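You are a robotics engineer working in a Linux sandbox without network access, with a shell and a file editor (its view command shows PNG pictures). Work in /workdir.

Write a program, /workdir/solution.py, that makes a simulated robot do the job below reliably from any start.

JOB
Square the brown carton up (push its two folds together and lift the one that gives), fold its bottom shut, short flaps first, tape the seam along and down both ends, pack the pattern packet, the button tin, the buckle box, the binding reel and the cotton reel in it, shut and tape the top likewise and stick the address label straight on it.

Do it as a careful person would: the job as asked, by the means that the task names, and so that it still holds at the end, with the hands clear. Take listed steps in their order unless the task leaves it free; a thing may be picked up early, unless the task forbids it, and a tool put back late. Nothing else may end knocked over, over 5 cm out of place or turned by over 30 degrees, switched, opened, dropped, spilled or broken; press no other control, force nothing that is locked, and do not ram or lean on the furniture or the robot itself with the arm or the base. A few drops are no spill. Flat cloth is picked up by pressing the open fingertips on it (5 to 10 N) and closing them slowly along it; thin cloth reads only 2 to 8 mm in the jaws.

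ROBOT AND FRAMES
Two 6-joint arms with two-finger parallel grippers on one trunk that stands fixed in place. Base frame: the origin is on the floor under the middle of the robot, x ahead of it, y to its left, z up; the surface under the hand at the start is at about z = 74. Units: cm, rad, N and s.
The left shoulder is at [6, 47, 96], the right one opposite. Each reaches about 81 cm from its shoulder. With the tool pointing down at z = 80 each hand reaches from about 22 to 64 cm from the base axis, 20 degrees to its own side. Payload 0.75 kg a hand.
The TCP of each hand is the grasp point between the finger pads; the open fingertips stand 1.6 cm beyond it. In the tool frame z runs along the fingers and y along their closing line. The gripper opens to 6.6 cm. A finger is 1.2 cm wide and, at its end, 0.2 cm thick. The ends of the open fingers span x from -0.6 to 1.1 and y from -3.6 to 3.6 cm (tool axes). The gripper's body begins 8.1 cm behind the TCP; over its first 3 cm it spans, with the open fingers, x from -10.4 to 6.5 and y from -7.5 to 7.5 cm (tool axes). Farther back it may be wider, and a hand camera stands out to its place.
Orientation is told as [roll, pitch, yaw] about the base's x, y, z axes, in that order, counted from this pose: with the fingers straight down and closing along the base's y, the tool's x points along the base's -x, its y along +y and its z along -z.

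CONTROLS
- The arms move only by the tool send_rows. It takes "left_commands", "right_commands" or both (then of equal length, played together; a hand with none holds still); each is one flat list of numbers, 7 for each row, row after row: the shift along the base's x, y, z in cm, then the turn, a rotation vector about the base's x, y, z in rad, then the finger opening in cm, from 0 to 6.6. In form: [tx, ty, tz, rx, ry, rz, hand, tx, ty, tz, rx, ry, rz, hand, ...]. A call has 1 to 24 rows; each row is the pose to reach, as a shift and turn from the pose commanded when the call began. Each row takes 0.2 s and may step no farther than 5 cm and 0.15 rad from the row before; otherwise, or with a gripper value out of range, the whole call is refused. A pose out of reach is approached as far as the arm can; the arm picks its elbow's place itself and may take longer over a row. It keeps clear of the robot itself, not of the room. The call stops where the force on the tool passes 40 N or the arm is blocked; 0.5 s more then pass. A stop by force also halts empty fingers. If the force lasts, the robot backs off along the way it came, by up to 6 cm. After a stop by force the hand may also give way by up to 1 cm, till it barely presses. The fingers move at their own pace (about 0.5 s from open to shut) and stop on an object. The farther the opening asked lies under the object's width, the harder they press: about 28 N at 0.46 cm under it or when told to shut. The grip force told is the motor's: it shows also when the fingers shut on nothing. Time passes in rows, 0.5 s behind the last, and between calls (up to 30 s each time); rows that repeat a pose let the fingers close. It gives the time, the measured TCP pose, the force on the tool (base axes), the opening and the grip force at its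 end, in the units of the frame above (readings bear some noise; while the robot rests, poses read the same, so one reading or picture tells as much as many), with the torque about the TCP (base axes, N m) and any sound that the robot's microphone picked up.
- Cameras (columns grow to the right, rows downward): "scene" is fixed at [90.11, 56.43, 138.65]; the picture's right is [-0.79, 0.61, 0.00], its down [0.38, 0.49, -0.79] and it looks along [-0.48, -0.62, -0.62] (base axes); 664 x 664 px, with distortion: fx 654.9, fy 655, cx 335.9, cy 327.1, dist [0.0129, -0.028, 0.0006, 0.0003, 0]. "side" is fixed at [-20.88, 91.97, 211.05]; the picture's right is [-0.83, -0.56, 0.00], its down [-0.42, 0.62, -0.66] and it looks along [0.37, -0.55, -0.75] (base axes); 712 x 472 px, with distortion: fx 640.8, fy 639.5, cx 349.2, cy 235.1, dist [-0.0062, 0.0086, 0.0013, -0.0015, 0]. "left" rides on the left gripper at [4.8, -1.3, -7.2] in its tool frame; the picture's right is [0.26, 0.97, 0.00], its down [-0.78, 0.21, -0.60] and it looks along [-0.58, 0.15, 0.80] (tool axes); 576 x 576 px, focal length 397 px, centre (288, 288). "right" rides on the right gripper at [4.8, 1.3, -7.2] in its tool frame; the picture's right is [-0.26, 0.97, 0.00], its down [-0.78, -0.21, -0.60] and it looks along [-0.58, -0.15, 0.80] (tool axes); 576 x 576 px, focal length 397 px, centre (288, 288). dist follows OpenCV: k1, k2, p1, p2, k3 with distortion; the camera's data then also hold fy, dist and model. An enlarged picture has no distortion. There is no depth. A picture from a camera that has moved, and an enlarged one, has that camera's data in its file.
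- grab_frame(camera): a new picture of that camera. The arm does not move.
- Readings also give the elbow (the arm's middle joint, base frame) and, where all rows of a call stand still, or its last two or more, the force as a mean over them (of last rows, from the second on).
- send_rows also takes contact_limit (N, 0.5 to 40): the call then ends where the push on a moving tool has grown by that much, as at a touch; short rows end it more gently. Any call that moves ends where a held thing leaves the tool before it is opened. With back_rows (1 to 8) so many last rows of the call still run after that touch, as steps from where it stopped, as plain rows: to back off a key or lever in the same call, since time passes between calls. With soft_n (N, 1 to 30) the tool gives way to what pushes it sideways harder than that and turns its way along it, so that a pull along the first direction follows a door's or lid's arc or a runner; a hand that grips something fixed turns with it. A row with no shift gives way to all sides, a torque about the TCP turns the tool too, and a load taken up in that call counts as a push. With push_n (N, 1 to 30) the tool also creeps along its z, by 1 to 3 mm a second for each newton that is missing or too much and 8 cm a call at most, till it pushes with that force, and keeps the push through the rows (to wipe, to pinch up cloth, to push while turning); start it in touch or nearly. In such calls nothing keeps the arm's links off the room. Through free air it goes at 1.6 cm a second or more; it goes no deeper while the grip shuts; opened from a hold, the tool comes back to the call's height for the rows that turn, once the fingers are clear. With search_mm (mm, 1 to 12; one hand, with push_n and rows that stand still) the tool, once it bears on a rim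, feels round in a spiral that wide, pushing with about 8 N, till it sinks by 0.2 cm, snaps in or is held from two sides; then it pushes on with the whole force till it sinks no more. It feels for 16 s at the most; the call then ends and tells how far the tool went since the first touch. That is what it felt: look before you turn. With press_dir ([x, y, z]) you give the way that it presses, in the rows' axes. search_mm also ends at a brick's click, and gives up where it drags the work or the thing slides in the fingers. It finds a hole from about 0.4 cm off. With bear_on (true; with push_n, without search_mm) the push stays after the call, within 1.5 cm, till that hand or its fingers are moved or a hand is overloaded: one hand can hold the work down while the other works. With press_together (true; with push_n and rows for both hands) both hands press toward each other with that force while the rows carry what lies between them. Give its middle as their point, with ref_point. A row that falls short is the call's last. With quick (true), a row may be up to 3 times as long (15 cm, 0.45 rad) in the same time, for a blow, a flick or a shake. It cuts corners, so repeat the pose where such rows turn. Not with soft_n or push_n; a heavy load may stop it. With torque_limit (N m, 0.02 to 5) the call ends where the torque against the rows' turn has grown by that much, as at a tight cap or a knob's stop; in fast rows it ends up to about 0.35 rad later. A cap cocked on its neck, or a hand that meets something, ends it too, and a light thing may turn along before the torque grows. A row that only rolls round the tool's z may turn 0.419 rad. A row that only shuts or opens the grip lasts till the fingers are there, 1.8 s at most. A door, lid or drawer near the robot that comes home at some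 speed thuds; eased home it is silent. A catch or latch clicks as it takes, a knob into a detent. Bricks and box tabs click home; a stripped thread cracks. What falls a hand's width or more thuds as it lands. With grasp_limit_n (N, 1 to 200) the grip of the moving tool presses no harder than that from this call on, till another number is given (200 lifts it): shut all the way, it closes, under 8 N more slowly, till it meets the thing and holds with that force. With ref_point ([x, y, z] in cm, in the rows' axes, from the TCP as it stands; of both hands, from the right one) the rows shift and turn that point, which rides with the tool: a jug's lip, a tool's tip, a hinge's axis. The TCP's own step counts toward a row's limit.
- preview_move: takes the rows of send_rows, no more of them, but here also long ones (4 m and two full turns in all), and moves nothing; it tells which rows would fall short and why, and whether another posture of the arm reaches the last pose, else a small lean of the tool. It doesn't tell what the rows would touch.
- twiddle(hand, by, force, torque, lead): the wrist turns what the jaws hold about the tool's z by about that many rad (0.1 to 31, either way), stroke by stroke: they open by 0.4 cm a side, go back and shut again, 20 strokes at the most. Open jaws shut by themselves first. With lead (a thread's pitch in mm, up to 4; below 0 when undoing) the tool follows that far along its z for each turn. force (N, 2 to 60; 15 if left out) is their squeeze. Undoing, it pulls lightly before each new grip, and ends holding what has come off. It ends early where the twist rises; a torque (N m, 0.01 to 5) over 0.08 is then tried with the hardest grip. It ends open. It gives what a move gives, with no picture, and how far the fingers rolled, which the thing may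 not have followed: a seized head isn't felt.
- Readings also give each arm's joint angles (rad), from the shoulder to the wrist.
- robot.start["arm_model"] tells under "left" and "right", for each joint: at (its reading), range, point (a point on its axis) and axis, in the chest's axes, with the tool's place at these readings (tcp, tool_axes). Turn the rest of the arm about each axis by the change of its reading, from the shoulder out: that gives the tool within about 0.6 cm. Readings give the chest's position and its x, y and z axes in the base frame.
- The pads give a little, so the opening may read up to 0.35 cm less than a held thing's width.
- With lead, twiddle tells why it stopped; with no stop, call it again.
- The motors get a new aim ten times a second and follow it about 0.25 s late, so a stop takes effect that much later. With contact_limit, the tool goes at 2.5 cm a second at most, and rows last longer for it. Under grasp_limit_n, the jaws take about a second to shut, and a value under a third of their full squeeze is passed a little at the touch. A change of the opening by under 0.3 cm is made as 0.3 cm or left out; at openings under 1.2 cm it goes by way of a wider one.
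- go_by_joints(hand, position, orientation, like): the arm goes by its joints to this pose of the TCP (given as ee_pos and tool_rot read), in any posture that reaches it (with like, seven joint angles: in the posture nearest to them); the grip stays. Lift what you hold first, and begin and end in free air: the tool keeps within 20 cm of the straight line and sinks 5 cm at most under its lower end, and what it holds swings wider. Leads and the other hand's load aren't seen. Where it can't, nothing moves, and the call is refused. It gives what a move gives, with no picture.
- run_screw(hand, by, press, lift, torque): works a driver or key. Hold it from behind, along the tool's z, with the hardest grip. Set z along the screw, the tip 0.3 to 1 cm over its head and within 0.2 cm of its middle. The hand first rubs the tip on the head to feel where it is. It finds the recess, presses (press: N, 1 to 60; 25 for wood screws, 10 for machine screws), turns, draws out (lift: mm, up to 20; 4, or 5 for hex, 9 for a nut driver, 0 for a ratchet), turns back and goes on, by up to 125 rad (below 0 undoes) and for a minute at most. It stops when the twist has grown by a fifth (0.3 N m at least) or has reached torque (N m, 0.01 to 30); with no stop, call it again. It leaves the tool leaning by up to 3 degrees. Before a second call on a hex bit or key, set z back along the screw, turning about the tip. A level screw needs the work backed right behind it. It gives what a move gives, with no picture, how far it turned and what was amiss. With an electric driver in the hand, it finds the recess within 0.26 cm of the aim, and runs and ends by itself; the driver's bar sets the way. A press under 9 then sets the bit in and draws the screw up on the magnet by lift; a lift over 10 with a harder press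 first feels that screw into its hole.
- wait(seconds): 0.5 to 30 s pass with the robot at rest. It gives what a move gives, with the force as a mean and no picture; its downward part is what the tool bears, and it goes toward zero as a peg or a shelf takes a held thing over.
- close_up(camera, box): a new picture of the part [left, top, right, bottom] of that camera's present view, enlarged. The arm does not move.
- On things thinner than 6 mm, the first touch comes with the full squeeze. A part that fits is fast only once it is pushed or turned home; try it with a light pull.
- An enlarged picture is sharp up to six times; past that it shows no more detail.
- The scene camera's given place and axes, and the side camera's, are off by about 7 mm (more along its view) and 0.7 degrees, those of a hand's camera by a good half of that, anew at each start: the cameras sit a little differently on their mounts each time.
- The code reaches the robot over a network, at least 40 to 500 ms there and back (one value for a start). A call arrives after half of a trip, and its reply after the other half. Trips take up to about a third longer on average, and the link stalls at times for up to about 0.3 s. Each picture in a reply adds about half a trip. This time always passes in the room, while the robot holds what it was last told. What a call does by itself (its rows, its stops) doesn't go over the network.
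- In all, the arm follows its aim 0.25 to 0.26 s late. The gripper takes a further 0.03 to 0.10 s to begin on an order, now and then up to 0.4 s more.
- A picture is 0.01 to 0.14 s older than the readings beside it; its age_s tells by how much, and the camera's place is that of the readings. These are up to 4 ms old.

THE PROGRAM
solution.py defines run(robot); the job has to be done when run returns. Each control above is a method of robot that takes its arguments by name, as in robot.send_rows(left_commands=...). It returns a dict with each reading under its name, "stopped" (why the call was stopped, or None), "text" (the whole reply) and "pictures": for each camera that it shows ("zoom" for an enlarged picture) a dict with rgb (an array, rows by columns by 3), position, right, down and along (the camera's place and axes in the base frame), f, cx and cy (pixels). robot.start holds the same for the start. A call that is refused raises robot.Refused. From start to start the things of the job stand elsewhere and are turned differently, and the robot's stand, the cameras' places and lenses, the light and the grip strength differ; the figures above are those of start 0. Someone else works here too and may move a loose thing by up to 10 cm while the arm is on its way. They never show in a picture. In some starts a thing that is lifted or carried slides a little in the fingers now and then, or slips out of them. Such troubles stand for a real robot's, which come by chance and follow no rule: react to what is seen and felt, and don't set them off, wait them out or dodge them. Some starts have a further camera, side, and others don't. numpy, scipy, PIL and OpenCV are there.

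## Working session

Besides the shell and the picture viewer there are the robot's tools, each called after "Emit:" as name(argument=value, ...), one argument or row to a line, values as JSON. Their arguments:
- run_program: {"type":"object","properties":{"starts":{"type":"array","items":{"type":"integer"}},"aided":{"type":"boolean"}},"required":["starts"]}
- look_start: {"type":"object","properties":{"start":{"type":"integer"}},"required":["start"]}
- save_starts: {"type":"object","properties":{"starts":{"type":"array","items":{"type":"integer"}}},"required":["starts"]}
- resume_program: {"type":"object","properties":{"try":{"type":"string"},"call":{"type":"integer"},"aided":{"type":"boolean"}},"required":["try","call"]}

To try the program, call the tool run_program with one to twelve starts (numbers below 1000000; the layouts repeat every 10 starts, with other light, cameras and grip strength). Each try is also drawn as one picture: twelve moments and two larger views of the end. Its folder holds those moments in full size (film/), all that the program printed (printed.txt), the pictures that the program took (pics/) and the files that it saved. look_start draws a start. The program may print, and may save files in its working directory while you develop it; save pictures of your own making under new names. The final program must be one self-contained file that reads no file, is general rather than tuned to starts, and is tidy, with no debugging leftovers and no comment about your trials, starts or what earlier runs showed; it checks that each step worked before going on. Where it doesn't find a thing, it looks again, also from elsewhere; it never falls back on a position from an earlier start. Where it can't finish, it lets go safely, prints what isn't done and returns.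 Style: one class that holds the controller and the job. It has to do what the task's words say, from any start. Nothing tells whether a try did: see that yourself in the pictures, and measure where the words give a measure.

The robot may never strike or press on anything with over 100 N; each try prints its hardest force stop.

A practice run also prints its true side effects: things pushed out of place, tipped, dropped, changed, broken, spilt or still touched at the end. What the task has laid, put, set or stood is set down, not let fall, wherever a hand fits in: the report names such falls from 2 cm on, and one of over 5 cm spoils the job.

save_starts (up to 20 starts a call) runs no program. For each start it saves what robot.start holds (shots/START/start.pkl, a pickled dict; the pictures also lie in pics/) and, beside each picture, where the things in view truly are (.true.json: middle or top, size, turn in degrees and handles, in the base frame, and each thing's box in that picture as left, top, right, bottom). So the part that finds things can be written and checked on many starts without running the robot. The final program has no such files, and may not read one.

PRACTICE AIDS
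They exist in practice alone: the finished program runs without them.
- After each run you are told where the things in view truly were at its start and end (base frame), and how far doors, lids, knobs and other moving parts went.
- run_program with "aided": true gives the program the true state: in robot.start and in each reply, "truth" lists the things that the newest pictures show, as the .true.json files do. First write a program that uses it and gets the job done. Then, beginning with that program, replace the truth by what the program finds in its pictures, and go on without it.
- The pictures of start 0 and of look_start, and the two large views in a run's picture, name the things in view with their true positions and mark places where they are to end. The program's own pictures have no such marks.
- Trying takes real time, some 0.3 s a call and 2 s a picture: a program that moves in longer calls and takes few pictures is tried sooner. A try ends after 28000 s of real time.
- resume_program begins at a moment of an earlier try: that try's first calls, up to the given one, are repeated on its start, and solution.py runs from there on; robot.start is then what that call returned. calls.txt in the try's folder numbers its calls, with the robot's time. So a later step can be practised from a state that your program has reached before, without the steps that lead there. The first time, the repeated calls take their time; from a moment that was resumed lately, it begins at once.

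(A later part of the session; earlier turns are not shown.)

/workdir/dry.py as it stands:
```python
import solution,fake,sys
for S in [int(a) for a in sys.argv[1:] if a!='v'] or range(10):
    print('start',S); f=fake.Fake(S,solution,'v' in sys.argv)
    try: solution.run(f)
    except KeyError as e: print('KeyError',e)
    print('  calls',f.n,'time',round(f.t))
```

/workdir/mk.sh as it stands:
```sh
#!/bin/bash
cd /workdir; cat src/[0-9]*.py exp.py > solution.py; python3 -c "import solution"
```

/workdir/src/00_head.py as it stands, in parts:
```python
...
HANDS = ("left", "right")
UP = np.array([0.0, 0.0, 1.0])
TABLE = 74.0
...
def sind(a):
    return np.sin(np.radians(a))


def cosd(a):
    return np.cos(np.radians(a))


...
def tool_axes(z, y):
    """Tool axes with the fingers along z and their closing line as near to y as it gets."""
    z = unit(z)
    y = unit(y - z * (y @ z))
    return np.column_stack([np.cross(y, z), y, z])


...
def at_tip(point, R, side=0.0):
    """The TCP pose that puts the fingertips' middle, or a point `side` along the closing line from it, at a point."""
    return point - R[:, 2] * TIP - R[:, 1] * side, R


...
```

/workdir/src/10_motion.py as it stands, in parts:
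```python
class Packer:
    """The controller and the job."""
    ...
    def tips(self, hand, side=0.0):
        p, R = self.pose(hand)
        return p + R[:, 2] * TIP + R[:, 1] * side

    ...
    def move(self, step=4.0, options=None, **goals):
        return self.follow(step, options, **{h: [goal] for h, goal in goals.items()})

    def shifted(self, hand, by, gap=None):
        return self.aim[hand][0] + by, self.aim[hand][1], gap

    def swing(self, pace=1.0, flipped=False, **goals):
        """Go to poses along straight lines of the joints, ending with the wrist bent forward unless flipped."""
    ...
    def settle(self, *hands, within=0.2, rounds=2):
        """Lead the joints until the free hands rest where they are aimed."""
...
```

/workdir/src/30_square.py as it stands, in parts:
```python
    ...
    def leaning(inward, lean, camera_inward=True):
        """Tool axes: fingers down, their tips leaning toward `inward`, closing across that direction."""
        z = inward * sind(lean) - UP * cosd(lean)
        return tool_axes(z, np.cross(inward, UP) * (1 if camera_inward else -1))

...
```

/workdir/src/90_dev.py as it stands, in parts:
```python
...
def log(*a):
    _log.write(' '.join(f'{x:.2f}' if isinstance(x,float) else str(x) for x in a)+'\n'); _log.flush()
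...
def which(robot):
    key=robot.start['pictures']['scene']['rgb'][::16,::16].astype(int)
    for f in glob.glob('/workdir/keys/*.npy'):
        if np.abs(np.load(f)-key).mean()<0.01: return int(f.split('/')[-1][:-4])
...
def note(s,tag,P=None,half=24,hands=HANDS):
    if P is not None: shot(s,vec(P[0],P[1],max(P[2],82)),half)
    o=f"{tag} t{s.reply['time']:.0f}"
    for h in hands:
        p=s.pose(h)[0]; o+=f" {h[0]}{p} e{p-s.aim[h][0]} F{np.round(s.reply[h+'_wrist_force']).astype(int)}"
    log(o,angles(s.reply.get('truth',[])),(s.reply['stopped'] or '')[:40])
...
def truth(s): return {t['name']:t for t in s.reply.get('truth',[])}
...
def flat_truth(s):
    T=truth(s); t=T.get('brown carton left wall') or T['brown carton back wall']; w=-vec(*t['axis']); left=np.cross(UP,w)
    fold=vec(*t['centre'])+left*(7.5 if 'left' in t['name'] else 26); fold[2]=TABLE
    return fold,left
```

View /workdir/v/lay.png

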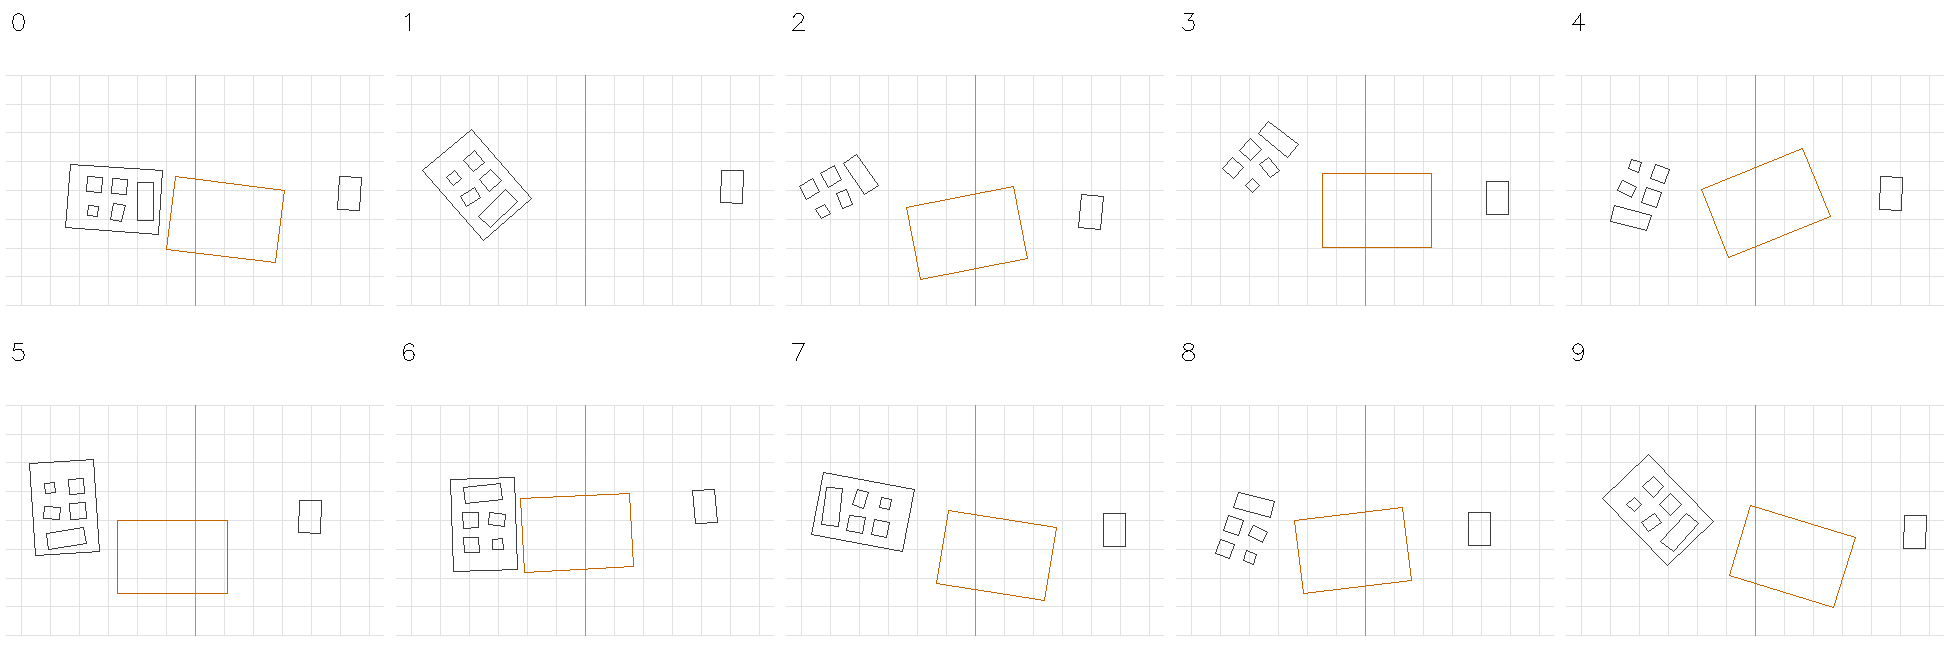

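```bash
cd /workdir && cat > exp.py <<'E'
def run(robot):
    S=which(robot); s=Packer(robot)
    V={13:(('f',0),('f',24)),23:(('f',24),('f',0)),33:(('f',15),('f',0)),43:(('f',13),('f',13)),53:(('e',22),('f',0)),63:(('e',22),('e',0)),73:(('e',22),('f',24)),83:(('e',30),('f',12))}[S]
    log('start',S,V)
    fold,left=flat_truth(s)
    def ax(h,k,a):
        inw=-left if h=='left' else left
        return (s.leaning(inw,a,h=='left') if k=='f' else tool_axes(inw*sind(a)-UP*cosd(a),left)),(4 if k=='f' else 0.3)
    RL,gl=ax('left',*V[0]); RR,gr=ax('right',*V[1]); R0,_=ax('right',V[1][0],0)
    near,far=fold+left*6.5,fold-left*38.7
    s.swing(left=(*at_tip(near+UP*9,RL),gl),right=(*at_tip(far+UP*9,R0),gr))
    s.move(left=at_tip(near+UP*2.5,RL),right=at_tip(far+UP*2.5,R0)); s.settle(*HANDS)
    s.move(0.8,left=at_tip(near-UP*0.3,RL),right=at_tip(far-UP*0.3,R0)); s.note('down')
    s.move(1,right=s.shifted('right',left*5.5)); far=s.tips('right')-left*1.2; far[2]=TABLE
    s.move(1,right=at_tip(far+UP*1.5,RR)); s.move(0.8,right=at_tip(far-UP*0.2,RR))
    s.move(0.6,left=s.shifted('left',-left*2.5),right=s.shifted('right',left*2.5)); s.note('seek',fold-left*15)
    a,b=s.tips('left'),s.tips('right'); log('span',(a-b)@left,a,b)
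    def st(F,h): s.move(0.7,left=(*at_tip(a,RL),None,-left*F),right=(*at_tip(b+UP*h,RR),None,left*F))
    for F in (6,10,14,18,24):
        st(F,-0.2); st(F,3.5); s.note(f'F{F}')
        T=truth(s)
        if any(abs(T[n]['now'])>7 for n in ('brown carton left wall','brown carton right wall') if n in T): break
        st(F,-0.2)
    s.note('end',fold-left*15)
E
./mk.sh && python3 dry.py 13 53 63 2>&1 | tail -8
```

```text
start 13
  calls 22 time 39
start 53
  calls 22 time 40
start 63
  calls 22 time 38
```

Emit:
run_program(
  starts=[13,23,33,43,53,63,73,83],
  aided=true,
)

```text
start 13: the program ran to its end; ended at 37 s after 26 calls; force stops 1, the hardest at 40 N; side effects: kit carton back is still touched; picture: runs/015_start13/film.png
truly, at the start (base frame, cm): brown carton middle [43.0, 3.5, 74.2], turned -90.0 degrees; pattern packet middle [67.8, 29.9, 75.9], turned -129.0 degrees; brown carton inside top [38.5, 3.5, 81.8], turned -90.0 degrees; button tin middle [64.1, 39.5, 76.1], turned -133.0 degrees; buckle box middle [58.0, 32.9, 76.0], turned -141.0 degrees; binding reel middle [57.9, 45.4, 76.0], turned -133.0 degrees; cotton reel middle [51.7, 38.8, 77.4], turned -133.0 degrees; address label middle [47.5, -45.8, 82.4], turned -90.0 degrees; brown carton back bottom flap middle [34.1, -11.5, 75.1], turned to 0.0 degrees (shut 90.0, open 0.0); brown carton back wall middle [43.0, -11.5, 75.1], turned to 178.0 degrees (shut 90.0, open 0.0); brown carton front bottom flap middle [34.1, 3.5, 74.2], turned to 0.0 degrees (shut 90.0, open 0.0); brown carton left bottom flap middle [34.5, 7.0, 74.8], turned to 0.0 degrees (shut 90.0, open 0.0); brown carton left wall middle [43.0, 7.0, 74.8], turned to 2.0 degrees (shut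 90.0, open 0.0); brown carton back top flap middle [51.9, -11.5, 75.1], turned to 0.0 degrees (shut 90.0, open 0.0); brown carton front top flap middle [51.9, 3.5, 74.2], turned to 0.0 degrees (shut 90.0, open 0.0); brown carton left top flap middle [51.5, 7.0, 74.8], turned to 0.0 degrees (shut 90.0, open 0.0)
truly, at the end (base frame, cm): brown carton middle [42.8, 3.2, 74.3], turned -92.0 degrees; pattern packet middle [67.8, 29.9, 75.9], turned -129.0 degrees; brown carton inside top [38.4, 3.2, 82.0], turned -92.0 degrees; button tin middle [64.1, 39.5, 76.1], turned -133.0 degrees; buckle box middle [58.0, 32.9, 76.0], turned -141.0 degrees; binding reel middle [57.9, 45.4, 76.0], turned -133.0 degrees; cotton reel middle [51.7, 38.8, 77.4], turned -133.0 degrees; address label middle [47.5, -45.8, 82.4], turned -90.0 degrees; brown carton right wall middle [42.3, -15.4, 74.3], turned to 2.0 degrees (shut 90.0, open 0.0); brown carton left wall middle [42.9, 6.7, 75.0], turned to 2.0 degrees (shut 90.0, open 0.0); brown carton back wall middle [42.4, -11.8, 75.0], turned to 178.0 degrees (shut 90.0, open 0.0); brown carton left bottom flap middle [34.5, 6.9, 75.0], turned to 0.0 degrees (shut 90.0, open 0.0); brown carton right bottom flap middle [33.8, -15.1, 74.3], turned to 0.0 degrees (shut 90.0, open 0.0); brown carton back bottom flap middle [33.5, -11.6, 75.0], turned to 0.0 degrees (shut 90.0, open 0.0); brown carton front bottom flap middle [34.0, 3.4, 74.3], turned to 0.0 degrees (shut 90.0, open 0.0); brown carton left top flap middle [51.4, 6.4, 75.0], turned to 0.0 degrees (shut 90.0, open 0.0)
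truly, parts that move: brown carton back bottom flap turns from 90 (shut) to 0 (open) degrees: 0 at the start, 0 to 0 on the way, 0 at the end; brown carton back wall turns from 90 (shut) to 0 (open) degrees: 178 at the start, 178 to 178 on the way, 178 at the end; brown carton front bottom flap turns from 90 (shut) to 0 (open) degrees: 0 at the start, 0 to 0 on the way, 0 at the end; brown carton left bottom flap turns from 90 (shut) to 0 (open) degrees: 0 at the start, 0 to 0 on the way, 0 at the end; brown carton left wall turns from 90 (shut) to 0 (open) degrees: 2 at the start, 2 to 2 on the way, 2 at the end; brown carton back top flap turns from 90 (shut) to 0 (open) degrees: 0 at the start, 0 to 0 on the way, 0 at the end; brown carton front top flap turns from 90 (shut) to 0 (open) degrees: 0 at the start, 0 to 0 on the way, -0 at the end; brown carton left top flap turns from 90 (shut) to 0 (open) degrees: 0 at the start, 0 to 0 on the way, 0 at the end

start 23: the program ran to its end; ended at 41 s after 26 calls; force stops 1, the hardest at 40 N; side effects: kit carton back is still touched; picture: runs/015_start23/film.png
truly, at the start (base frame, cm): brown carton middle [43.0, 3.5, 74.2], turned -90.0 degrees; pattern packet middle [67.8, 29.9, 75.9], turned -129.0 degrees; brown carton inside top [38.5, 3.5, 81.8], turned -90.0 degrees; button tin middle [64.1, 39.5, 76.1], turned -133.0 degrees; buckle box middle [58.0, 32.9, 76.0], turned -141.0 degrees; binding reel middle [57.8, 45.4, 76.0], turned -133.0 degrees; cotton reel middle [51.7, 38.8, 77.4], turned -133.0 degrees; address label middle [47.5, -45.8, 82.4], turned -90.0 degrees; brown carton back bottom flap middle [34.1, -11.5, 75.1], turned to 0.0 degrees (shut 90.0, open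 0.0); brown carton back wall middle [43.0, -11.5, 75.1], turned to 178.0 degrees (shut 90.0, open 0.0); brown carton front bottom flap middle [34.1, 3.5, 74.2], turned to 0.0 degrees (shut 90.0, open 0.0); brown carton left bottom flap middle [34.5, 7.0, 74.8], turned to 0.0 degrees (shut 90.0, open 0.0); brown carton left wall middle [43.0, 7.0, 74.8], turned to 2.0 degrees (shut 90.0, open 0.0); brown carton back top flap middle [51.9, -11.5, 75.1], turned to 0.0 degrees (shut 90.0, open 0.0); brown carton front top flap middle [51.9, 3.5, 74.2], turned to 0.0 degrees (shut 90.0, open 0.0); brown carton left top flap middle [51.5, 7.0, 74.8], turned to 0.0 degrees (shut 90.0, open 0.0)
truly, at the end (base frame, cm): pattern packet middle [67.8, 29.9, 75.9], turned -129.0 degrees; brown carton inside top [38.6, 5.3, 81.8], turned -93.0 degrees; button tin middle [64.1, 39.5, 76.1], turned -133.0 degrees; buckle box middle [58.0, 32.9, 76.0], turned -141.0 degrees; binding reel middle [57.8, 45.4, 76.0], turned -133.0 degrees; cotton reel middle [51.7, 38.8, 77.4], turned -133.0 degrees; address label middle [47.5, -45.8, 82.4], turned -90.0 degrees; brown carton right wall middle [42.0, -13.4, 74.4], turned to 2.0 degrees (shut 90.0, open 0.0); brown carton left wall middle [43.3, 8.6, 74.8], turned to 2.0 degrees (shut 90.0, open 0.0); brown carton left bottom flap middle [34.8, 9.1, 74.8], turned to 0.0 degrees (shut 90.0, open 0.0); brown carton back wall middle [42.2, -9.9, 75.1], turned to 178.0 degrees (shut 90.0, open 0.0); brown carton right top flap middle [50.4, -13.9, 74.4], turned to -0.0 degrees (shut 90.0, open 0.0); brown carton front bottom flap middle [34.2, 5.6, 74.2], turned to 0.0 degrees (shut 90.0, open 0.0); brown carton back top flap middle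 [51.0, -10.4, 75.1], turned to 0.0 degrees (shut 90.0, open 0.0); brown carton back bottom flap middle [33.3, -9.4, 75.1], turned to 0.0 degrees (shut 90.0, open 0.0); brown carton left top flap middle [51.7, 8.1, 74.8], turned to 0.0 degrees (shut 90.0, open 0.0)
truly, parts that move: brown carton back bottom flap turns from 90 (shut) to 0 (open) degrees: 0 at the start, 0 to 0 on the way, 0 at the end; brown carton back wall turns from 90 (shut) to 0 (open) degrees: 178 at the start, 178 to 178 on the way, 178 at the end; brown carton front bottom flap turns from 90 (shut) to 0 (open) degrees: 0 at the start, 0 to 0 on the way, 0 at the end; brown carton left bottom flap turns from 90 (shut) to 0 (open) degrees: 0 at the start, 0 to 0 on the way, 0 at the end; brown carton left wall turns from 90 (shut) to 0 (open) degrees: 2 at the start, 2 to 2 on the way, 2 at the end; brown carton back top flap turns from 90 (shut) to 0 (open) degrees: 0 at the start, 0 to 0 on the way, 0 at the end; brown carton front top flap turns from 90 (shut) to 0 (open) degrees: 0 at the start, 0 to 0 on the way, 0 at the end; brown carton left top flap turns from 90 (shut) to 0 (open) degrees: 0 at the start, 0 to 0 on the way, 0 at the end

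start 33: the program ran to its end; ended at 42 s after 26 calls; force stops 1, the hardest at 42 N; side effects: kit carton back is still touched; picture: runs/015_start33/film.png
truly, at the start (base frame, cm): brown carton middle [43.0, 3.5, 74.2], turned -90.0 degrees; pattern packet middle [67.8, 29.9, 75.9], turned -129.0 degrees; brown carton inside top [38.5, 3.5, 81.8], turned -90.0 degrees; button tin middle [64.1, 39.5, 76.1], turned -133.0 degrees; buckle box middle [58.0, 32.9, 76.0], turned -141.0 degrees; binding reel middle [57.8, 45.4, 76.0], turned -133.0 degrees; cotton reel middle [51.7, 38.8, 77.4], turned -133.0 degrees; address label middle [47.5, -45.8, 82.4], turned -90.0 degrees; brown carton back bottom flap middle [34.1, -11.5, 75.1], turned to 0.0 degrees (shut 90.0, open 0.0); brown carton back wall middle [43.0, -11.5, 75.1], turned to 178.0 degrees (shut 90.0, open 0.0); brown carton front bottom flap middle [34.1, 3.5, 74.2], turned to 0.0 degrees (shut 90.0, open 0.0); brown carton left bottom flap middle [34.5, 7.0, 74.8], turned to 0.0 degrees (shut 90.0, open 0.0); brown carton left wall middle [43.0, 7.0, 74.8], turned to 2.0 degrees (shut 90.0, open 0.0); brown carton back top flap middle [51.9, -11.5, 75.1], turned to 0.0 degrees (shut 90.0, open 0.0); brown carton front top flap middle [51.9, 3.5, 74.2], turned to 0.0 degrees (shut 90.0, open 0.0); brown carton left top flap middle [51.5, 7.0, 74.8], turned to 0.0 degrees (shut 90.0, open 0.0)
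truly, at the end (base frame, cm): brown carton middle [43.6, 5.5, 74.2], turned -97.0 degrees; pattern packet middle [67.8, 29.9, 75.9], turned -129.0 degrees; brown carton inside top [39.2, 6.0, 81.9], turned -97.0 degrees; button tin middle [64.1, 39.5, 76.1], turned -133.0 degrees; buckle box middle [58.0, 32.9, 76.0], turned -141.0 degrees; binding reel middle [57.8, 45.4, 76.0], turned -133.0 degrees; cotton reel middle [51.7, 38.8, 77.4], turned -133.0 degrees; address label middle [47.5, -45.8, 82.4], turned -90.0 degrees; brown carton right wall middle [41.5, -12.9, 74.4], turned to 2.0 degrees (shut 90.0, open 0.0); brown carton left wall middle [44.0, 9.0, 74.9], turned to 2.0 degrees (shut 90.0, open 0.0); brown carton left bottom flap middle [35.6, 10.0, 74.9], turned to 0.0 degrees (shut 90.0, open 0.0); brown carton back wall middle [41.9, -9.4, 75.1], turned to 178.0 degrees (shut 90.0, open 0.0); brown carton front bottom flap middle [34.8, 6.5, 74.2], turned to 0.0 degrees (shut 90.0, open 0.0); brown carton right top flap middle [50.0, -13.8, 74.4], turned to -0.0 degrees (shut 90.0, open 0.0); brown carton right bottom flap middle [33.1, -11.9, 74.4], turned to 0.0 degrees (shut 90.0, open 0.0); brown carton back top flap middle [50.8, -10.4, 75.1], turned to 0.0 degrees (shut 90.0, open 0.0)
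truly, parts that move: brown carton back bottom flap turns from 90 (shut) to 0 (open) degrees: 0 at the start, 0 to 0 on the way, 0 at the end; brown carton back wall turns from 90 (shut) to 0 (open) degrees: 178 at the start, 178 to 178 on the way, 178 at the end; brown carton front bottom flap turns from 90 (shut) to 0 (open) degrees: 0 at the start, 0 to 0 on the way, 0 at the end; brown carton left bottom flap turns from 90 (shut) to 0 (open) degrees: 0 at the start, 0 to 0 on the way, 0 at the end; brown carton left wall turns from 90 (shut) to 0 (open) degrees: 2 at the start, 2 to 2 on the way, 2 at the end; brown carton back top flap turns from 90 (shut) to 0 (open) degrees: 0 at the start, 0 to 0 on the way, 0 at the end; brown carton front top flap turns from 90 (shut) to 0 (open) degrees: 0 at the start, 0 to 0 on the way, 0 at the end; brown carton left top flap turns from 90 (shut) to 0 (open) degrees: 0 at the start, 0 to 0 on the way, 0 at the end

start 43: the program ran to its end; ended at 50 s after 26 calls; force stops 1, the hardest at 40 N; side effects: kit carton back is still touched; picture: runs/015_start43/film.png
truly, at the start (base frame, cm): brown carton middle [43.0, 3.5, 74.2], turned -90.0 degrees; pattern packet middle [67.8, 29.9, 75.9], turned -129.0 degrees; brown carton inside top [38.5, 3.5, 81.8], turned -90.0 degrees; button tin middle [64.1, 39.5, 76.1], turned -133.0 degrees; buckle box middle [58.0, 32.9, 76.0], turned -141.0 degrees; binding reel middle [57.9, 45.4, 76.0], turned -133.0 degrees; cotton reel middle [51.7, 38.8, 77.4], turned -133.0 degrees; address label middle [47.5, -45.8, 82.4], turned -90.0 degrees; brown carton back bottom flap middle [34.1, -11.5, 75.1], turned to 0.0 degrees (shut 90.0, open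 0.0); brown carton back wall middle [43.0, -11.5, 75.1], turned to 178.0 degrees (shut 90.0, open 0.0); brown carton front bottom flap middle [34.1, 3.5, 74.2], turned to 0.0 degrees (shut 90.0, open 0.0); brown carton left bottom flap middle [34.5, 7.0, 74.8], turned to 0.0 degrees (shut 90.0, open 0.0); brown carton left wall middle [43.0, 7.0, 74.8], turned to 2.0 degrees (shut 90.0, open 0.0); brown carton back top flap middle [51.9, -11.5, 75.1], turned to 0.0 degrees (shut 90.0, open 0.0); brown carton front top flap middle [51.9, 3.5, 74.2], turned to 0.0 degrees (shut 90.0, open 0.0); brown carton left top flap middle [51.5, 7.0, 74.8], turned to 0.0 degrees (shut 90.0, open 0.0)
truly, at the end (base frame, cm): brown carton middle [43.6, 3.6, 74.3], turned -95.0 degrees; pattern packet middle [67.8, 29.9, 75.9], turned -129.0 degrees; brown carton inside top [39.2, 4.0, 82.0], turned -95.0 degrees; button tin middle [64.1, 39.5, 76.1], turned -133.0 degrees; buckle box middle [58.0, 32.9, 76.0], turned -141.0 degrees; binding reel middle [57.9, 45.4, 76.0], turned -133.0 degrees; cotton reel middle [51.7, 38.8, 77.4], turned -133.0 degrees; address label middle [47.5, -45.8, 82.4], turned -90.0 degrees; brown carton right wall middle [41.9, -14.8, 74.4], turned to 2.0 degrees (shut 90.0, open 0.0); brown carton left bottom flap middle [35.5, 7.9, 75.0], turned to 0.0 degrees (shut 90.0, open 0.0); brown carton left wall middle [44.0, 7.1, 75.0], turned to 2.0 degrees (shut 90.0, open 0.0); brown carton back wall middle [42.3, -11.3, 75.0], turned to 178.0 degrees (shut 90.0, open 0.0); brown carton right bottom flap middle [33.5, -14.0, 74.4], turned to 0.0 degrees (shut 90.0, open 0.0); brown carton right top flap middle [50.4, -15.6, 74.4], turned to -0.0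 degrees (shut 90.0, open 0.0); brown carton front bottom flap middle [34.8, 4.5, 74.3], turned to 0.0 degrees (shut 90.0, open 0.0); brown carton back bottom flap middle [33.4, -10.5, 75.0], turned to 0.0 degrees (shut 90.0, open 0.0)
truly, parts that move: brown carton back bottom flap turns from 90 (shut) to 0 (open) degrees: 0 at the start, 0 to 0 on the way, 0 at the end; brown carton back wall turns from 90 (shut) to 0 (open) degrees: 178 at the start, 178 to 178 on the way, 178 at the end; brown carton front bottom flap turns from 90 (shut) to 0 (open) degrees: 0 at the start, 0 to 0 on the way, 0 at the end; brown carton left bottom flap turns from 90 (shut) to 0 (open) degrees: 0 at the start, 0 to 0 on the way, 0 at the end; brown carton left wall turns from 90 (shut) to 0 (open) degrees: 2 at the start, 2 to 2 on the way, 2 at the end; brown carton back top flap turns from 90 (shut) to 0 (open) degrees: 0 at the start, 0 to 0 on the way, 0 at the end; brown carton front top flap turns from 90 (shut) to 0 (open) degrees: 0 at the start, 0 to 0 on the way, 0 at the end; brown carton left top flap turns from 90 (shut) to 0 (open) degrees: 0 at the start, 0 to 0 on the way, 0 at the end

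start 53: the program ran to its end; ended at 47 s after 26 calls; force stops 1, the hardest at 40 N; side effects: none; picture: runs/015_start53/film.png
truly, at the start (base frame, cm): brown carton middle [43.0, 3.5, 74.2], turned -90.0 degrees; pattern packet middle [67.8, 29.9, 75.9], turned -129.0 degrees; brown carton inside top [38.5, 3.5, 81.8], turned -90.0 degrees; button tin middle [64.1, 39.5, 76.1], turned -133.0 degrees; buckle box middle [58.0, 32.9, 76.0], turned -141.0 degrees; binding reel middle [57.8, 45.4, 76.0], turned -133.0 degrees; cotton reel middle [51.7, 38.8, 77.4], turned -133.0 degrees; address label middle [47.5, -45.8, 82.4], turned -90.0 degrees; brown carton back bottom flap middle [34.1, -11.5, 75.1], turned to 0.0 degrees (shut 90.0, open 0.0); brown carton back wall middle [43.0, -11.5, 75.1], turned to 178.0 degrees (shut 90.0, open 0.0); brown carton right bottom flap middle [34.5, -15.0, 74.4], turned to -0.0 degrees (shut 90.0, open 0.0); brown carton front bottom flap middle [34.1, 3.5, 74.2], turned to 0.0 degrees (shut 90.0, open 0.0); brown carton left bottom flap middle [34.5, 7.0, 74.8], turned to 0.0 degrees (shut 90.0, open 0.0); brown carton right wall middle [43.0, -15.0, 74.4], turned to 2.0 degrees (shut 90.0, open 0.0); brown carton left wall middle [43.0, 7.0, 74.8], turned to 2.0 degrees (shut 90.0, open 0.0); brown carton back top flap middle [51.9, -11.5, 75.1], turned to 0.0 degrees (shut 90.0, open 0.0)
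truly, at the end (base frame, cm): brown carton middle [42.3, 3.1, 74.2], turned -88.0 degrees; pattern packet middle [67.8, 29.9, 75.9], turned -129.0 degrees; brown carton inside top [37.9, 2.9, 81.8], turned -88.0 degrees; button tin middle [64.1, 39.5, 76.1], turned -133.0 degrees; buckle box middle [58.0, 32.9, 76.0], turned -141.0 degrees; binding reel middle [57.8, 45.4, 76.0], turned -133.0 degrees; cotton reel middle [51.7, 38.8, 77.4], turned -133.0 degrees; address label middle [47.5, -45.8, 82.4], turned -90.0 degrees; brown carton right wall middle [42.8, -15.5, 74.4], turned to 2.0 degrees (shut 90.0, open 0.0); brown carton back wall middle [42.7, -11.9, 75.1], turned to 178.0 degrees (shut 90.0, open 0.0); brown carton right bottom flap middle [34.3, -15.7, 74.4], turned to 0.0 degrees (shut 90.0, open 0.0); brown carton left wall middle [42.2, 6.6, 74.8], turned to 2.0 degrees (shut 90.0, open 0.0); brown carton back bottom flap middle [33.8, -12.2, 75.1], turned to 0.0 degrees (shut 90.0, open 0.0); brown carton right top flap middle [51.3, -15.2, 74.4], turned to 0.0 degrees (shut 90.0, open 0.0); brown carton left bottom flap middle [33.7, 6.3, 74.8], turned to 0.0 degrees (shut 90.0, open 0.0); brown carton back top flap middle [51.6, -11.7, 75.1], turned to 0.0 degrees (shut 90.0, open 0.0)
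truly, parts that move: brown carton back bottom flap turns from 90 (shut) to 0 (open) degrees: 0 at the start, 0 to 0 on the way, 0 at the end; brown carton back wall turns from 90 (shut) to 0 (open) degrees: 178 at the start, 178 to 178 on the way, 178 at the end; brown carton right bottom flap turns from 90 (shut) to 0 (open) degrees: -0 at the start, -0 to -0 on the way, 0 at the end; brown carton front bottom flap turns from 90 (shut) to 0 (open) degrees: 0 at the start, 0 to 0 on the way, 0 at the end; brown carton left bottom flap turns from 90 (shut) to 0 (open) degrees: 0 at the start, 0 to 0 on the way, 0 at the end; brown carton right wall turns from 90 (shut) to 0 (open) degrees: 2 at the start, 2 to 2 on the way, 2 at the end; brown carton left wall turns from 90 (shut) to 0 (open) degrees: 2 at the start, 2 to 2 on the way, 2 at the end; brown carton back top flap turns from 90 (shut) to 0 (open) degrees: 0 at the start, 0 to 0 on the way, 0 at the end

start 63: the program ran to its end; ended at 37 s after 26 calls; force stops 0; side effects: kit carton is still touched; kit carton back is still touched; kit carton left is still touched; picture: runs/015_start63/film.png
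truly, at the start (base frame, cm): brown carton middle [43.0, 3.5, 74.2], turned -90.0 degrees; pattern packet middle [67.8, 29.9, 75.9], turned -129.0 degrees; brown carton inside top [38.5, 3.5, 81.8], turned -90.0 degrees; button tin middle [64.1, 39.5, 76.1], turned -133.0 degrees; buckle box middle [58.0, 32.9, 76.0], turned -141.0 degrees; binding reel middle [57.9, 45.4, 76.0], turned -133.0 degrees; cotton reel middle [51.7, 38.8, 77.4], turned -133.0 degrees; address label middle [47.5, -45.8, 82.4], turned -90.0 degrees; brown carton back bottom flap middle [34.1, -11.5, 75.1], turned to 0.0 degrees (shut 90.0, open 0.0); brown carton back wall middle [43.0, -11.5, 75.1], turned to 178.0 degrees (shut 90.0, open 0.0); brown carton front bottom flap middle [34.1, 3.5, 74.2], turned to 0.0 degrees (shut 90.0, open 0.0); brown carton left bottom flap middle [34.5, 7.0, 74.8], turned to 0.0 degrees (shut 90.0, open 0.0); goods board middle [59.9, 37.3, 74.4], turned -133.0 degrees; brown carton left wall middle [43.0, 7.0, 74.8], turned to 2.0 degrees (shut 90.0, open 0.0); brown carton back top flap middle [51.9, -11.5, 75.1], turned to 0.0 degrees (shut 90.0, open 0.0); brown carton front top flap middle [51.9, 3.5, 74.2], turned to 0.0 degrees (shut 90.0, open 0.0)
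truly, at the end (base frame, cm): pattern packet middle [67.8, 29.9, 75.9], turned -129.0 degrees; brown carton inside top [37.5, 2.9, 82.1], turned -89.0 degrees; button tin middle [64.1, 39.5, 76.1], turned -133.0 degrees; buckle box middle [58.0, 32.9, 76.0], turned -141.0 degrees; binding reel middle [57.9, 45.4, 76.0], turned -133.0 degrees; cotton reel middle [51.7, 38.8, 77.4], turned -133.0 degrees; address label middle [47.5, -45.8, 82.4], turned -90.0 degrees; brown carton back wall middle [42.3, -11.7, 75.0], turned to 178.0 degrees (shut 90.0, open 0.0); brown carton left wall middle [41.9, 6.7, 75.2], turned to 2.0 degrees (shut 90.0, open 0.0); brown carton back bottom flap middle [33.4, -12.0, 75.0], turned to 0.0 degrees (shut 90.0, open 0.0); brown carton back top flap middle [51.2, -11.5, 75.0], turned to 0.0 degrees (shut 90.0, open 0.0); brown carton left bottom flap middle [33.4, 6.5, 75.2], turned to 0.0 degrees (shut 90.0, open 0.0); brown carton left top flap middle [50.4, 7.0, 75.2], turned to 0.0 degrees (shut 90.0, open 0.0); brown carton front bottom flap middle [33.1, 3.0, 74.5], turned to 0.0 degrees (shut 90.0, open 0.0); brown carton front top flap middle [50.8, 3.5, 74.5], turned to 0.0 degrees (shut 90.0, open 0.0); red tape gun middle [44.7, -32.8, 77.8], turned 10.0 degrees
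truly, parts that move: brown carton back bottom flap turns from 90 (shut) to 0 (open) degrees: 0 at the start, 0 to 0 on the way, 0 at the end; brown carton back wall turns from 90 (shut) to 0 (open) degrees: 178 at the start, 178 to 178 on the way, 178 at the end; brown carton front bottom flap turns from 90 (shut) to 0 (open) degrees: 0 at the start, 0 to 0 on the way, 0 at the end; brown carton left bottom flap turns from 90 (shut) to 0 (open) degrees: 0 at the start, 0 to 0 on the way, 0 at the end; brown carton left wall turns from 90 (shut) to 0 (open) degrees: 2 at the start, 2 to 2 on the way, 2 at the end; brown carton back top flap turns from 90 (shut) to 0 (open) degrees: 0 at the start, 0 to 0 on the way, 0 at the end; brown carton front top flap turns from 90 (shut) to 0 (open) degrees: 0 at the start, 0 to 0 on the way, 0 at the end; brown carton left top flap turns from 90 (shut) to 0 (open) degrees: 0 at the start, 0 to 0 on the way, 0 at the end

start 73: the program ran to its end; ended at 38 s after 26 calls; force stops 1, the hardest at 40 N; side effects: kit carton back is still touched; picture: runs/015_start73/film.png
truly, at the start (base frame, cm): brown carton middle [43.0, 3.5, 74.2], turned -90.0 degrees; pattern packet middle [67.8, 29.9, 75.9], turned -129.0 degrees; brown carton inside top [38.5, 3.5, 81.8], turned -90.0 degrees; button tin middle [64.1, 39.5, 76.1], turned -133.0 degrees; buckle box middle [58.0, 32.9, 76.0], turned -141.0 degrees; binding reel middle [57.8, 45.4, 76.0], turned -133.0 degrees; cotton reel middle [51.7, 38.8, 77.4], turned -133.0 degrees; address label middle [47.5, -45.8, 82.4], turned -90.0 degrees; brown carton front bottom flap middle [34.1, 3.5, 74.2], turned to 0.0 degrees (shut 90.0, open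 0.0); brown carton left bottom flap middle [34.5, 7.0, 74.8], turned to 0.0 degrees (shut 90.0, open 0.0); brown carton back bottom flap middle [34.1, -11.5, 75.1], turned to 0.0 degrees (shut 90.0, open 0.0); brown carton left wall middle [43.0, 7.0, 74.8], turned to 2.0 degrees (shut 90.0, open 0.0); brown carton back wall middle [43.0, -11.5, 75.1], turned to 178.0 degrees (shut 90.0, open 0.0); brown carton right bottom flap middle [34.5, -15.0, 74.4], turned to -0.0 degrees (shut 90.0, open 0.0); brown carton right wall middle [43.0, -15.0, 74.4], turned to 2.0 degrees (shut 90.0, open 0.0); brown carton front top flap middle [51.9, 3.5, 74.2], turned to 0.0 degrees (shut 90.0, open 0.0)
truly, at the end (base frame, cm): brown carton middle [42.6, 3.1, 74.3], turned -88.0 degrees; pattern packet middle [67.8, 29.9, 75.9], turned -129.0 degrees; brown carton inside top [38.2, 2.8, 82.0], turned -88.0 degrees; button tin middle [64.1, 39.5, 76.1], turned -133.0 degrees; buckle box middle [58.0, 32.9, 76.0], turned -141.0 degrees; binding reel middle [57.8, 45.4, 76.0], turned -133.0 degrees; cotton reel middle [51.7, 38.8, 77.4], turned -133.0 degrees; address label middle [47.5, -45.8, 82.4], turned -90.0 degrees; brown carton right wall middle [43.3, -15.4, 74.3], turned to 2.0 degrees (shut 90.0, open 0.0); brown carton right bottom flap middle [34.8, -15.7, 74.3], turned to 0.0 degrees (shut 90.0, open 0.0); brown carton back wall middle [43.1, -11.9, 75.0], turned to 178.0 degrees (shut 90.0, open 0.0); brown carton left wall middle [42.5, 6.6, 75.0], turned to 2.0 degrees (shut 90.0, open 0.0); brown carton back bottom flap middle [34.3, -12.2, 75.0], turned to 0.0 degrees (shut 90.0, open 0.0); brown carton left bottom flap middle [34.0, 6.3, 75.0], turned to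 0.0 degrees (shut 90.0, open 0.0); brown carton right top flap middle [51.7, -15.1, 74.3], turned to 0.0 degrees (shut 90.0, open 0.0); brown carton left top flap middle [51.0, 6.9, 75.0], turned to 0.0 degrees (shut 90.0, open 0.0)
truly, parts that move: brown carton front bottom flap turns from 90 (shut) to 0 (open) degrees: 0 at the start, 0 to 0 on the way, 0 at the end; brown carton left bottom flap turns from 90 (shut) to 0 (open) degrees: 0 at the start, 0 to 0 on the way, 0 at the end; brown carton back bottom flap turns from 90 (shut) to 0 (open) degrees: 0 at the start, 0 to 0 on the way, 0 at the end; brown carton left wall turns from 90 (shut) to 0 (open) degrees: 2 at the start, 2 to 2 on the way, 2 at the end; brown carton back wall turns from 90 (shut) to 0 (open) degrees: 178 at the start, 178 to 178 on the way, 178 at the end; brown carton right bottom flap turns from 90 (shut) to 0 (open) degrees: -0 at the start, -0 to -0 on the way, 0 at the end; brown carton right wall turns from 90 (shut) to 0 (open) degrees: 2 at the start, 2 to 2 on the way, 2 at the end; brown carton front top flap turns from 90 (shut) to 0 (open) degrees: 0 at the start, 0 to 0 on the way, 0 at the end

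start 83: the program ran to its end; ended at 36 s after 26 calls; force stops 1, the hardest at 40 N; side effects: kit carton back is still touched; picture: runs/015_start83/film.png
truly, at the start (base frame, cm): brown carton middle [43.0, 3.5, 74.2], turned -90.0 degrees; pattern packet middle [67.8, 29.9, 75.9], turned -129.0 degrees; brown carton inside top [38.5, 3.5, 81.8], turned -90.0 degrees; button tin middle [64.1, 39.5, 76.1], turned -133.0 degrees; buckle box middle [58.0, 32.9, 76.0], turned -141.0 degrees; binding reel middle [57.9, 45.4, 76.0], turned -133.0 degrees; cotton reel middle [51.7, 38.8, 77.4], turned -133.0 degrees; address label middle [47.5, -45.8, 82.4], turned -90.0 degrees; brown carton back bottom flap middle [34.1, -11.5, 75.1], turned to 0.0 degrees (shut 90.0, open 0.0); brown carton back wall middle [43.0, -11.5, 75.1], turned to 178.0 degrees (shut 90.0, open 0.0); brown carton front bottom flap middle [34.1, 3.5, 74.2], turned to 0.0 degrees (shut 90.0, open 0.0); brown carton left bottom flap middle [34.5, 7.0, 74.8], turned to 0.0 degrees (shut 90.0, open 0.0); brown carton left wall middle [43.0, 7.0, 74.8], turned to 2.0 degrees (shut 90.0, open 0.0); brown carton back top flap middle [51.9, -11.5, 75.1], turned to 0.0 degrees (shut 90.0, open 0.0); brown carton front top flap middle [51.9, 3.5, 74.2], turned to 0.0 degrees (shut 90.0, open 0.0); brown carton left top flap middle [51.5, 7.0, 74.8], turned to 0.0 degrees (shut 90.0, open 0.0)
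truly, at the end (base frame, cm): brown carton middle [43.8, 4.0, 74.2], turned -96.0 degrees; pattern packet middle [67.8, 29.9, 75.9], turned -129.0 degrees; brown carton inside top [39.3, 4.4, 81.9], turned -96.0 degrees; button tin middle [64.1, 39.5, 76.1], turned -133.0 degrees; buckle box middle [58.0, 32.9, 76.0], turned -141.0 degrees; binding reel middle [57.9, 45.4, 76.0], turned -133.0 degrees; cotton reel middle [51.7, 38.8, 77.4], turned -133.0 degrees; address label middle [47.5, -45.8, 82.4], turned -90.0 degrees; brown carton right wall middle [42.0, -14.4, 74.4], turned to 2.0 degrees (shut 90.0, open 0.0); brown carton back wall middle [42.3, -10.9, 75.1], turned to 178.0 degrees (shut 90.0, open 0.0); brown carton left bottom flap middle [35.7, 8.3, 74.9], turned to 0.0 degrees (shut 90.0, open 0.0); brown carton left wall middle [44.1, 7.5, 74.9], turned to 2.0 degrees (shut 90.0, open 0.0); brown carton right bottom flap middle [33.5, -13.6, 74.4], turned to 0.0 degrees (shut 90.0, open 0.0); brown carton back bottom flap middle [33.5, -10.0, 75.1], turned to 0.0 degrees (shut 90.0, open 0.0); brown carton front bottom flap middle [34.9, 4.9, 74.2], turned to -0.0 degrees (shut 90.0, open 0.0); brown carton back top flap middle [51.2, -11.8, 75.1], turned to 0.0 degrees (shut 90.0, open 0.0)
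truly, parts that move: brown carton back bottom flap turns from 90 (shut) to 0 (open) degrees: 0 at the start, 0 to 0 on the way, 0 at the end; brown carton back wall turns from 90 (shut) to 0 (open) degrees: 178 at the start, 178 to 178 on the way, 178 at the end; brown carton front bottom flap turns from 90 (shut) to 0 (open) degrees: 0 at the start, 0 to 0 on the way, -0 at the end; brown carton left bottom flap turns from 90 (shut) to 0 (open) degrees: 0 at the start, 0 to 0 on the way, 0 at the end; brown carton left wall turns from 90 (shut) to 0 (open) degrees: 2 at the start, 2 to 2 on the way, 2 at the end; brown carton back top flap turns from 90 (shut) to 0 (open) degrees: 0 at the start, 0 to 0 on the way, 0 at the end; brown carton front top flap turns from 90 (shut) to 0 (open) degrees: 0 at the start, 0 to 0 on the way, 0 at the end; brown carton left top flap turns from 90 (shut) to 0 (open) degrees: 0 at the start, 0 to 0 on the way, 0 at the end
```

```bash
cd /workdir && for s in 13 53 63; do cut -c1-200 runs/015_start$s/log.txt | sed 's/B\[.*T\[[^]]*\]//'; done; sed -n '/^def opening/,$p' runs/010_start13/solution.py | head -0; cat runs/011_start33/log.txt | head -24
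```

```text
start 13 (('f', 0), ('f', 24))
down t7 l[43.4 20.9 75.7] e[ 0.4 -0.1  0.4] F[-4  3  3] r[ 43.1 -24.1  75.8] e[0.1 0.1 0.4] F[-2 -2 12] th=2  C=[43.0, 3.5, 74.2] y-90 t0 
  !! stops so far: 1, the hardest at 40 N | stopped in row 6 (right hand): the force on the tool passed its limit at 40 N (the readings are from after the stop); the commanded pose is now the measured
seek t13 l[43.4 18.7 75.8] e[0.4 0.2 0.5] F[-6  5  2] r[ 43.8 -24.7  76.3] e[ 0.3 -1.5  1. ] F[-16 -17  25] th=2  C=[43.0, 3.5, 74.2] y-90 t0 
span 42.70 [43.4 18.7 74.2] [ 43.8 -24.   74.8]
F6 t16 l[42.9 17.4 76.3] e[-0.4 -1.3  0.4] F[ 0  1 -1] r[ 43.  -23.6  79.3] e[-0.8  1.1 -0.5] F[ 0  0 -4] th=2  C=[43.0, 3.7, 74.2] y-90 t0 
F10 t21 l[42.6 16.5 76.5] e[-0.7 -2.2  0.7] F[-2  3 -1] r[ 42.5 -22.7  79.4] e[-1.3  1.9 -0.4] F[ 0  0 -4] th=2  C=[43.1, 4.0, 74.2] y-91 t0 
F14 t26 l[42.1 15.4 76.5] e[-1.3 -3.3  0.7] F[ 1 -1 -2] r[ 42.1 -21.8  79.6] e[-1.7  2.8 -0.2] F[ 0  0 -5] th=2  C=[42.6, 3.1, 74.2] y-89 t0 
F18 t30 l[41.6 14.5 76.8] e[-1.7 -4.2  1. ] F[-1  2 -2] r[ 41.9 -21.2  79.6] e[-1.9  3.5 -0.2] F[ 0 -1 -5] th=2  C=[42.6, 3.0, 74.2] y-90 t0 
F24 t35 l[40.8 12.9 77.1] e[-2.5 -5.8  1.2] F[-1  2 -2] r[ 41.3 -19.9  80. ] e[-2.5  4.8  0.2] F[ 3  1 -5] th=2  C=[42.8, 3.2, 74.2] y-92 t0 
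end t37 l[40.8 12.9 77.1] e[-2.5 -5.8  1.3] F[-1  2 -3] r[ 41.6 -19.6  77.5] e[-2.2  5.1  1.4] F[-1  0  3] th=2  C=[42.8, 3.2, 74.3] y-92 t1 
start 53 (('e', 22), ('f', 0))
down t9 l[42.7 21.6 75.5] e[-0.3  0.   0.3] F[-9  5 12] r[ 42.9 -24.2  75.8] e[-0.1  0.   0.5] F[ 0 -1  9] th=2  C=[43.0, 3.5, 74.2] y-90 t0 
  !! stops so far: 1, the hardest at 40 N | stopped in row 6 (right hand): the force on the tool passed its limit at 40 N (the readings are from after the stop); the commanded pose is now the measured
seek t17 l[42.7 19.4 75.7] e[-0.3  0.3  0.6] F[-7  4  2] r[ 43.7 -22.8  75.8] e[ 0.2 -1.2  0.4] F[-6 -5  3] th=2  C=[42.8, 4.1, 74.2] y-90 t0 
span 41.62 [42.7 18.8 74.3] [ 43.7 -22.8  74.2]
F6 t21 l[41.8 18.4 75.8] e[-0.9 -1.   0. ] F[ 7 -4 -5] r[ 43.  -22.1  78.8] e[-0.7  0.7 -0.5] F[ 3  2 -5] th=2  C=[42.7, 4.8, 74.2] y-90 t0 
F10 t27 l[41.2 17.6 75.9] e[-1.4 -1.8  0.1] F[ 2 -1 -3] r[ 42.5 -21.2  78.9] e[-1.2  1.6 -0.4] F[ 0 -1 -4] th=2  C=[43.1, 5.3, 74.2] y-92 t0 
F14 t33 l[40.8 17.  76. ] e[-1.8 -2.4  0.3] F[ 0  0 -5] r[ 42.2 -20.2  79. ] e[-1.5  2.6 -0.3] F[ 0 -1 -3] th=2  C=[43.0, 5.0, 74.5] y-92 t2 
F18 t38 l[40.3 16.1 76.2] e[-2.4 -3.3  0.5] F[ 0  1 -4] r[ 41.8 -19.1  79.3] e[-1.9  3.7  0. ] F[ 3  2 -4] th=2  C=[42.6, 4.2, 74.5] y-91 t2 
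F24 t44 l[39.4 14.8 76.5] e[-3.2 -4.6  0.8] F[ 0  0 -5] r[ 41.  -17.7  79.5] e[-2.7  5.1  0.2] F[ 0  0 -4] th=2  C=[42.3, 3.1, 74.2] y-88 t0 
end t46 l[39.5 14.8 76.6] e[-3.2 -4.6  0.8] F[ 0  0 -4] r[ 41.5 -17.3  77.3] e[-2.2  5.5  1.7] F[-3 -1  2] th=2  C=[42.3, 3.1, 74.2] y-88 t0 
start 63 (('e', 22), ('e', 0))
down t6 l[42.9 21.6 75.5] e[-0.1 -0.   0.4] F[-8  6 12] r[ 43.  -24.2  75.7] e[ 0.  -0.   0.4] F[-1 -2  8] th=2  C=[43.0, 3.5, 74.2] y-90 t0 
seek t13 l[43.7 20.3 75.5] e[0.7 1.2 0.3] F[-7  8  6] r[ 43.5 -22.2  75.7] e[-0.1 -1.9  0.3] F[-10 -12   8] th=2  C=[42.8, 5.6, 74.2] y-89 t0 
span 41.90 [43.7 19.7 74. ] [ 43.4 -22.2  74.1]
F6 t16 l[43.2 19.  75.6] e[-0.5 -1.3  0. ] F[-4  1  1] r[ 42.4 -21.1  78.2] e[-1.1  1.1 -0.9] F[ 0  0 -4] th=2  C=[42.9, 6.0, 74.2] y-90 t0 
F10 t20 l[42.7 18.2 75.7] e[-1.  -2.1  0.1] F[-4  2  0] r[ 42.1 -20.2  78.4] e[-1.4  2.  -0.8] F[ 1  0 -4] th=2  C=[43.0, 6.3, 74.6] y-91 t2 
F14 t25 l[42.3 17.3 75.8] e[-1.4 -3.   0.3] F[-3  2  0] r[ 41.7 -19.1  78.7] e[-1.7  3.1 -0.5] F[ 3  1 -4] th=2  C=[42.8, 5.5, 74.6] y-90 t2 
F18 t30 l[41.7 16.4 75.9] e[-2.  -3.9  0.3] F[-3  2  0] r[ 41.2 -18.2  78.9] e[-2.3  4.  -0.3] F[ 2  1 -4] th=2  C=[42.4, 4.5, 74.6] y-89 t2 
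F24 t35 l[41.1 15.2 76.1] e[-2.6 -5.1  0.5] F[-4  2 -2] r[ 40.5 -16.9  79.1] e[-3.   5.3 -0.1] F[ 0 -1 -5] th=2  C=[41.9, 3.3, 74.4] y-89 t1 
end t37 l[41.1 15.2 76.1] e[-2.6 -5.1  0.6] F[-3  3  0] r[ 40.9 -16.4  76.9] e[-2.5  5.8  1.4] F[-5 -5  6] th=2  C=[42.0, 3.3, 74.5] y-89 t2 
start 33
touch l t 10 p [43.02 22.36 75.62] e [0. 0. 0.] F [-2  0  0] g 4.00  the force on the tool changed
touch r t 12 p [ 43.09 -24.26  75.77] e [0. 0. 0.] F [ 1  0 -1] g 4.03  the force on the tool changed
slid r t 14 p [ 43.33 -18.2   75.99] e [ 0.24 -0.44  0.22] F [-6 -6  3] g 4.00 
   shot 0 th=2.0 B[b0 l0] T[f0 b0 l0] C=[41.6, 8.3, 74.3] yaw -87.0 tilt 1
touch r t 18 p [ 43.62 -20.11  76.35] e [0. 0. 0.] F [3 1 0] g 4.00  the force on the tool changed
seek l t 20 p [43.11 20.71 75.75] e [0.09 0.85 0.13] F [-7  9  4] g 4.03 
 r t 20 p [ 43.61 -18.56  76.46] e [-0.01 -0.95  0.11] F [-6 -6  2] g 4.00 
th=2.0 B[b0 l0] T[f0 b0 l0] C=[41.7, 8.4, 74.2] yaw -87.0 tilt 0
F14 l t 22 p [43.25 20.64 75.63] e [ 1.35  3.4  -1.02] F [11  8 -1] g 4.03 
 r t 22 p [ 43.26 -18.64  76.43] e [ 1.26 -3.2  -0.77] F [ -1 -13   0] g 4.00 
th=2.0 B[b0 l0] T[f0 b0 l0] C=[42.0, 8.3, 74.2] yaw -87.0 tilt 0
F16 l t 24 p [43.19 20.45 75.65] e [ 1.42  3.74 -1.27] F [ 5 11 -3] g 4.00 
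 r t 24 p [ 42.8  -18.82  77.39] e [ 1.15 -3.76 -1.74] F [  1 -14  -5] g 4.00 
th=4.6 B[b0 l0] T[f0 b0 l0] C=[41.8, 8.1, 74.2] yaw -87.0 tilt 0
F18 l t 26 p [42.99 20.21 75.65] e [ 1.34  4.03 -1.57] F [ 4 12 -5] g 4.00 
 r t 26 p [ 42.73 -18.71  79.35] e [ 1.45 -4.01 -1.65] F [  1 -15  -4] g 4.00 
th=11.9 B[b0 l0] T[f0 b0 l0] C=[41.7, 7.8, 74.2] yaw -87.0 tilt 0
   shot 1 th=11.9 B[b0 l0] T[f0 b0 l0] C=[41.7, 7.8, 74.2] yaw -87.0 tilt 0
F24 l t 28 p [42.99 20.21 75.68] e [ 1.94  5.52 -2.05] F [ 2 20 -6] g 4.00 
 r t 28 p [ 42.76 -18.67  79.5 ] e [ 2.34 -5.21 -1.69] F [  5 -20  -2] g 3.97 
th=12.7 B[b0 l0] T[f0 b0 l0] C=[41.7, 7.8, 74.2] yaw -87.0 tilt 0
   shot 2 th=12.7 B[b0 l0] T[f0 b0 l0] C=[41.7, 7.8, 74.2] yaw -87.0 tilt 0
F10 l t 30 p [43.08 20.59 75.63] e [ 0.69  2.42 -0.97] F [ 7  6 -1] g 4.00 
```

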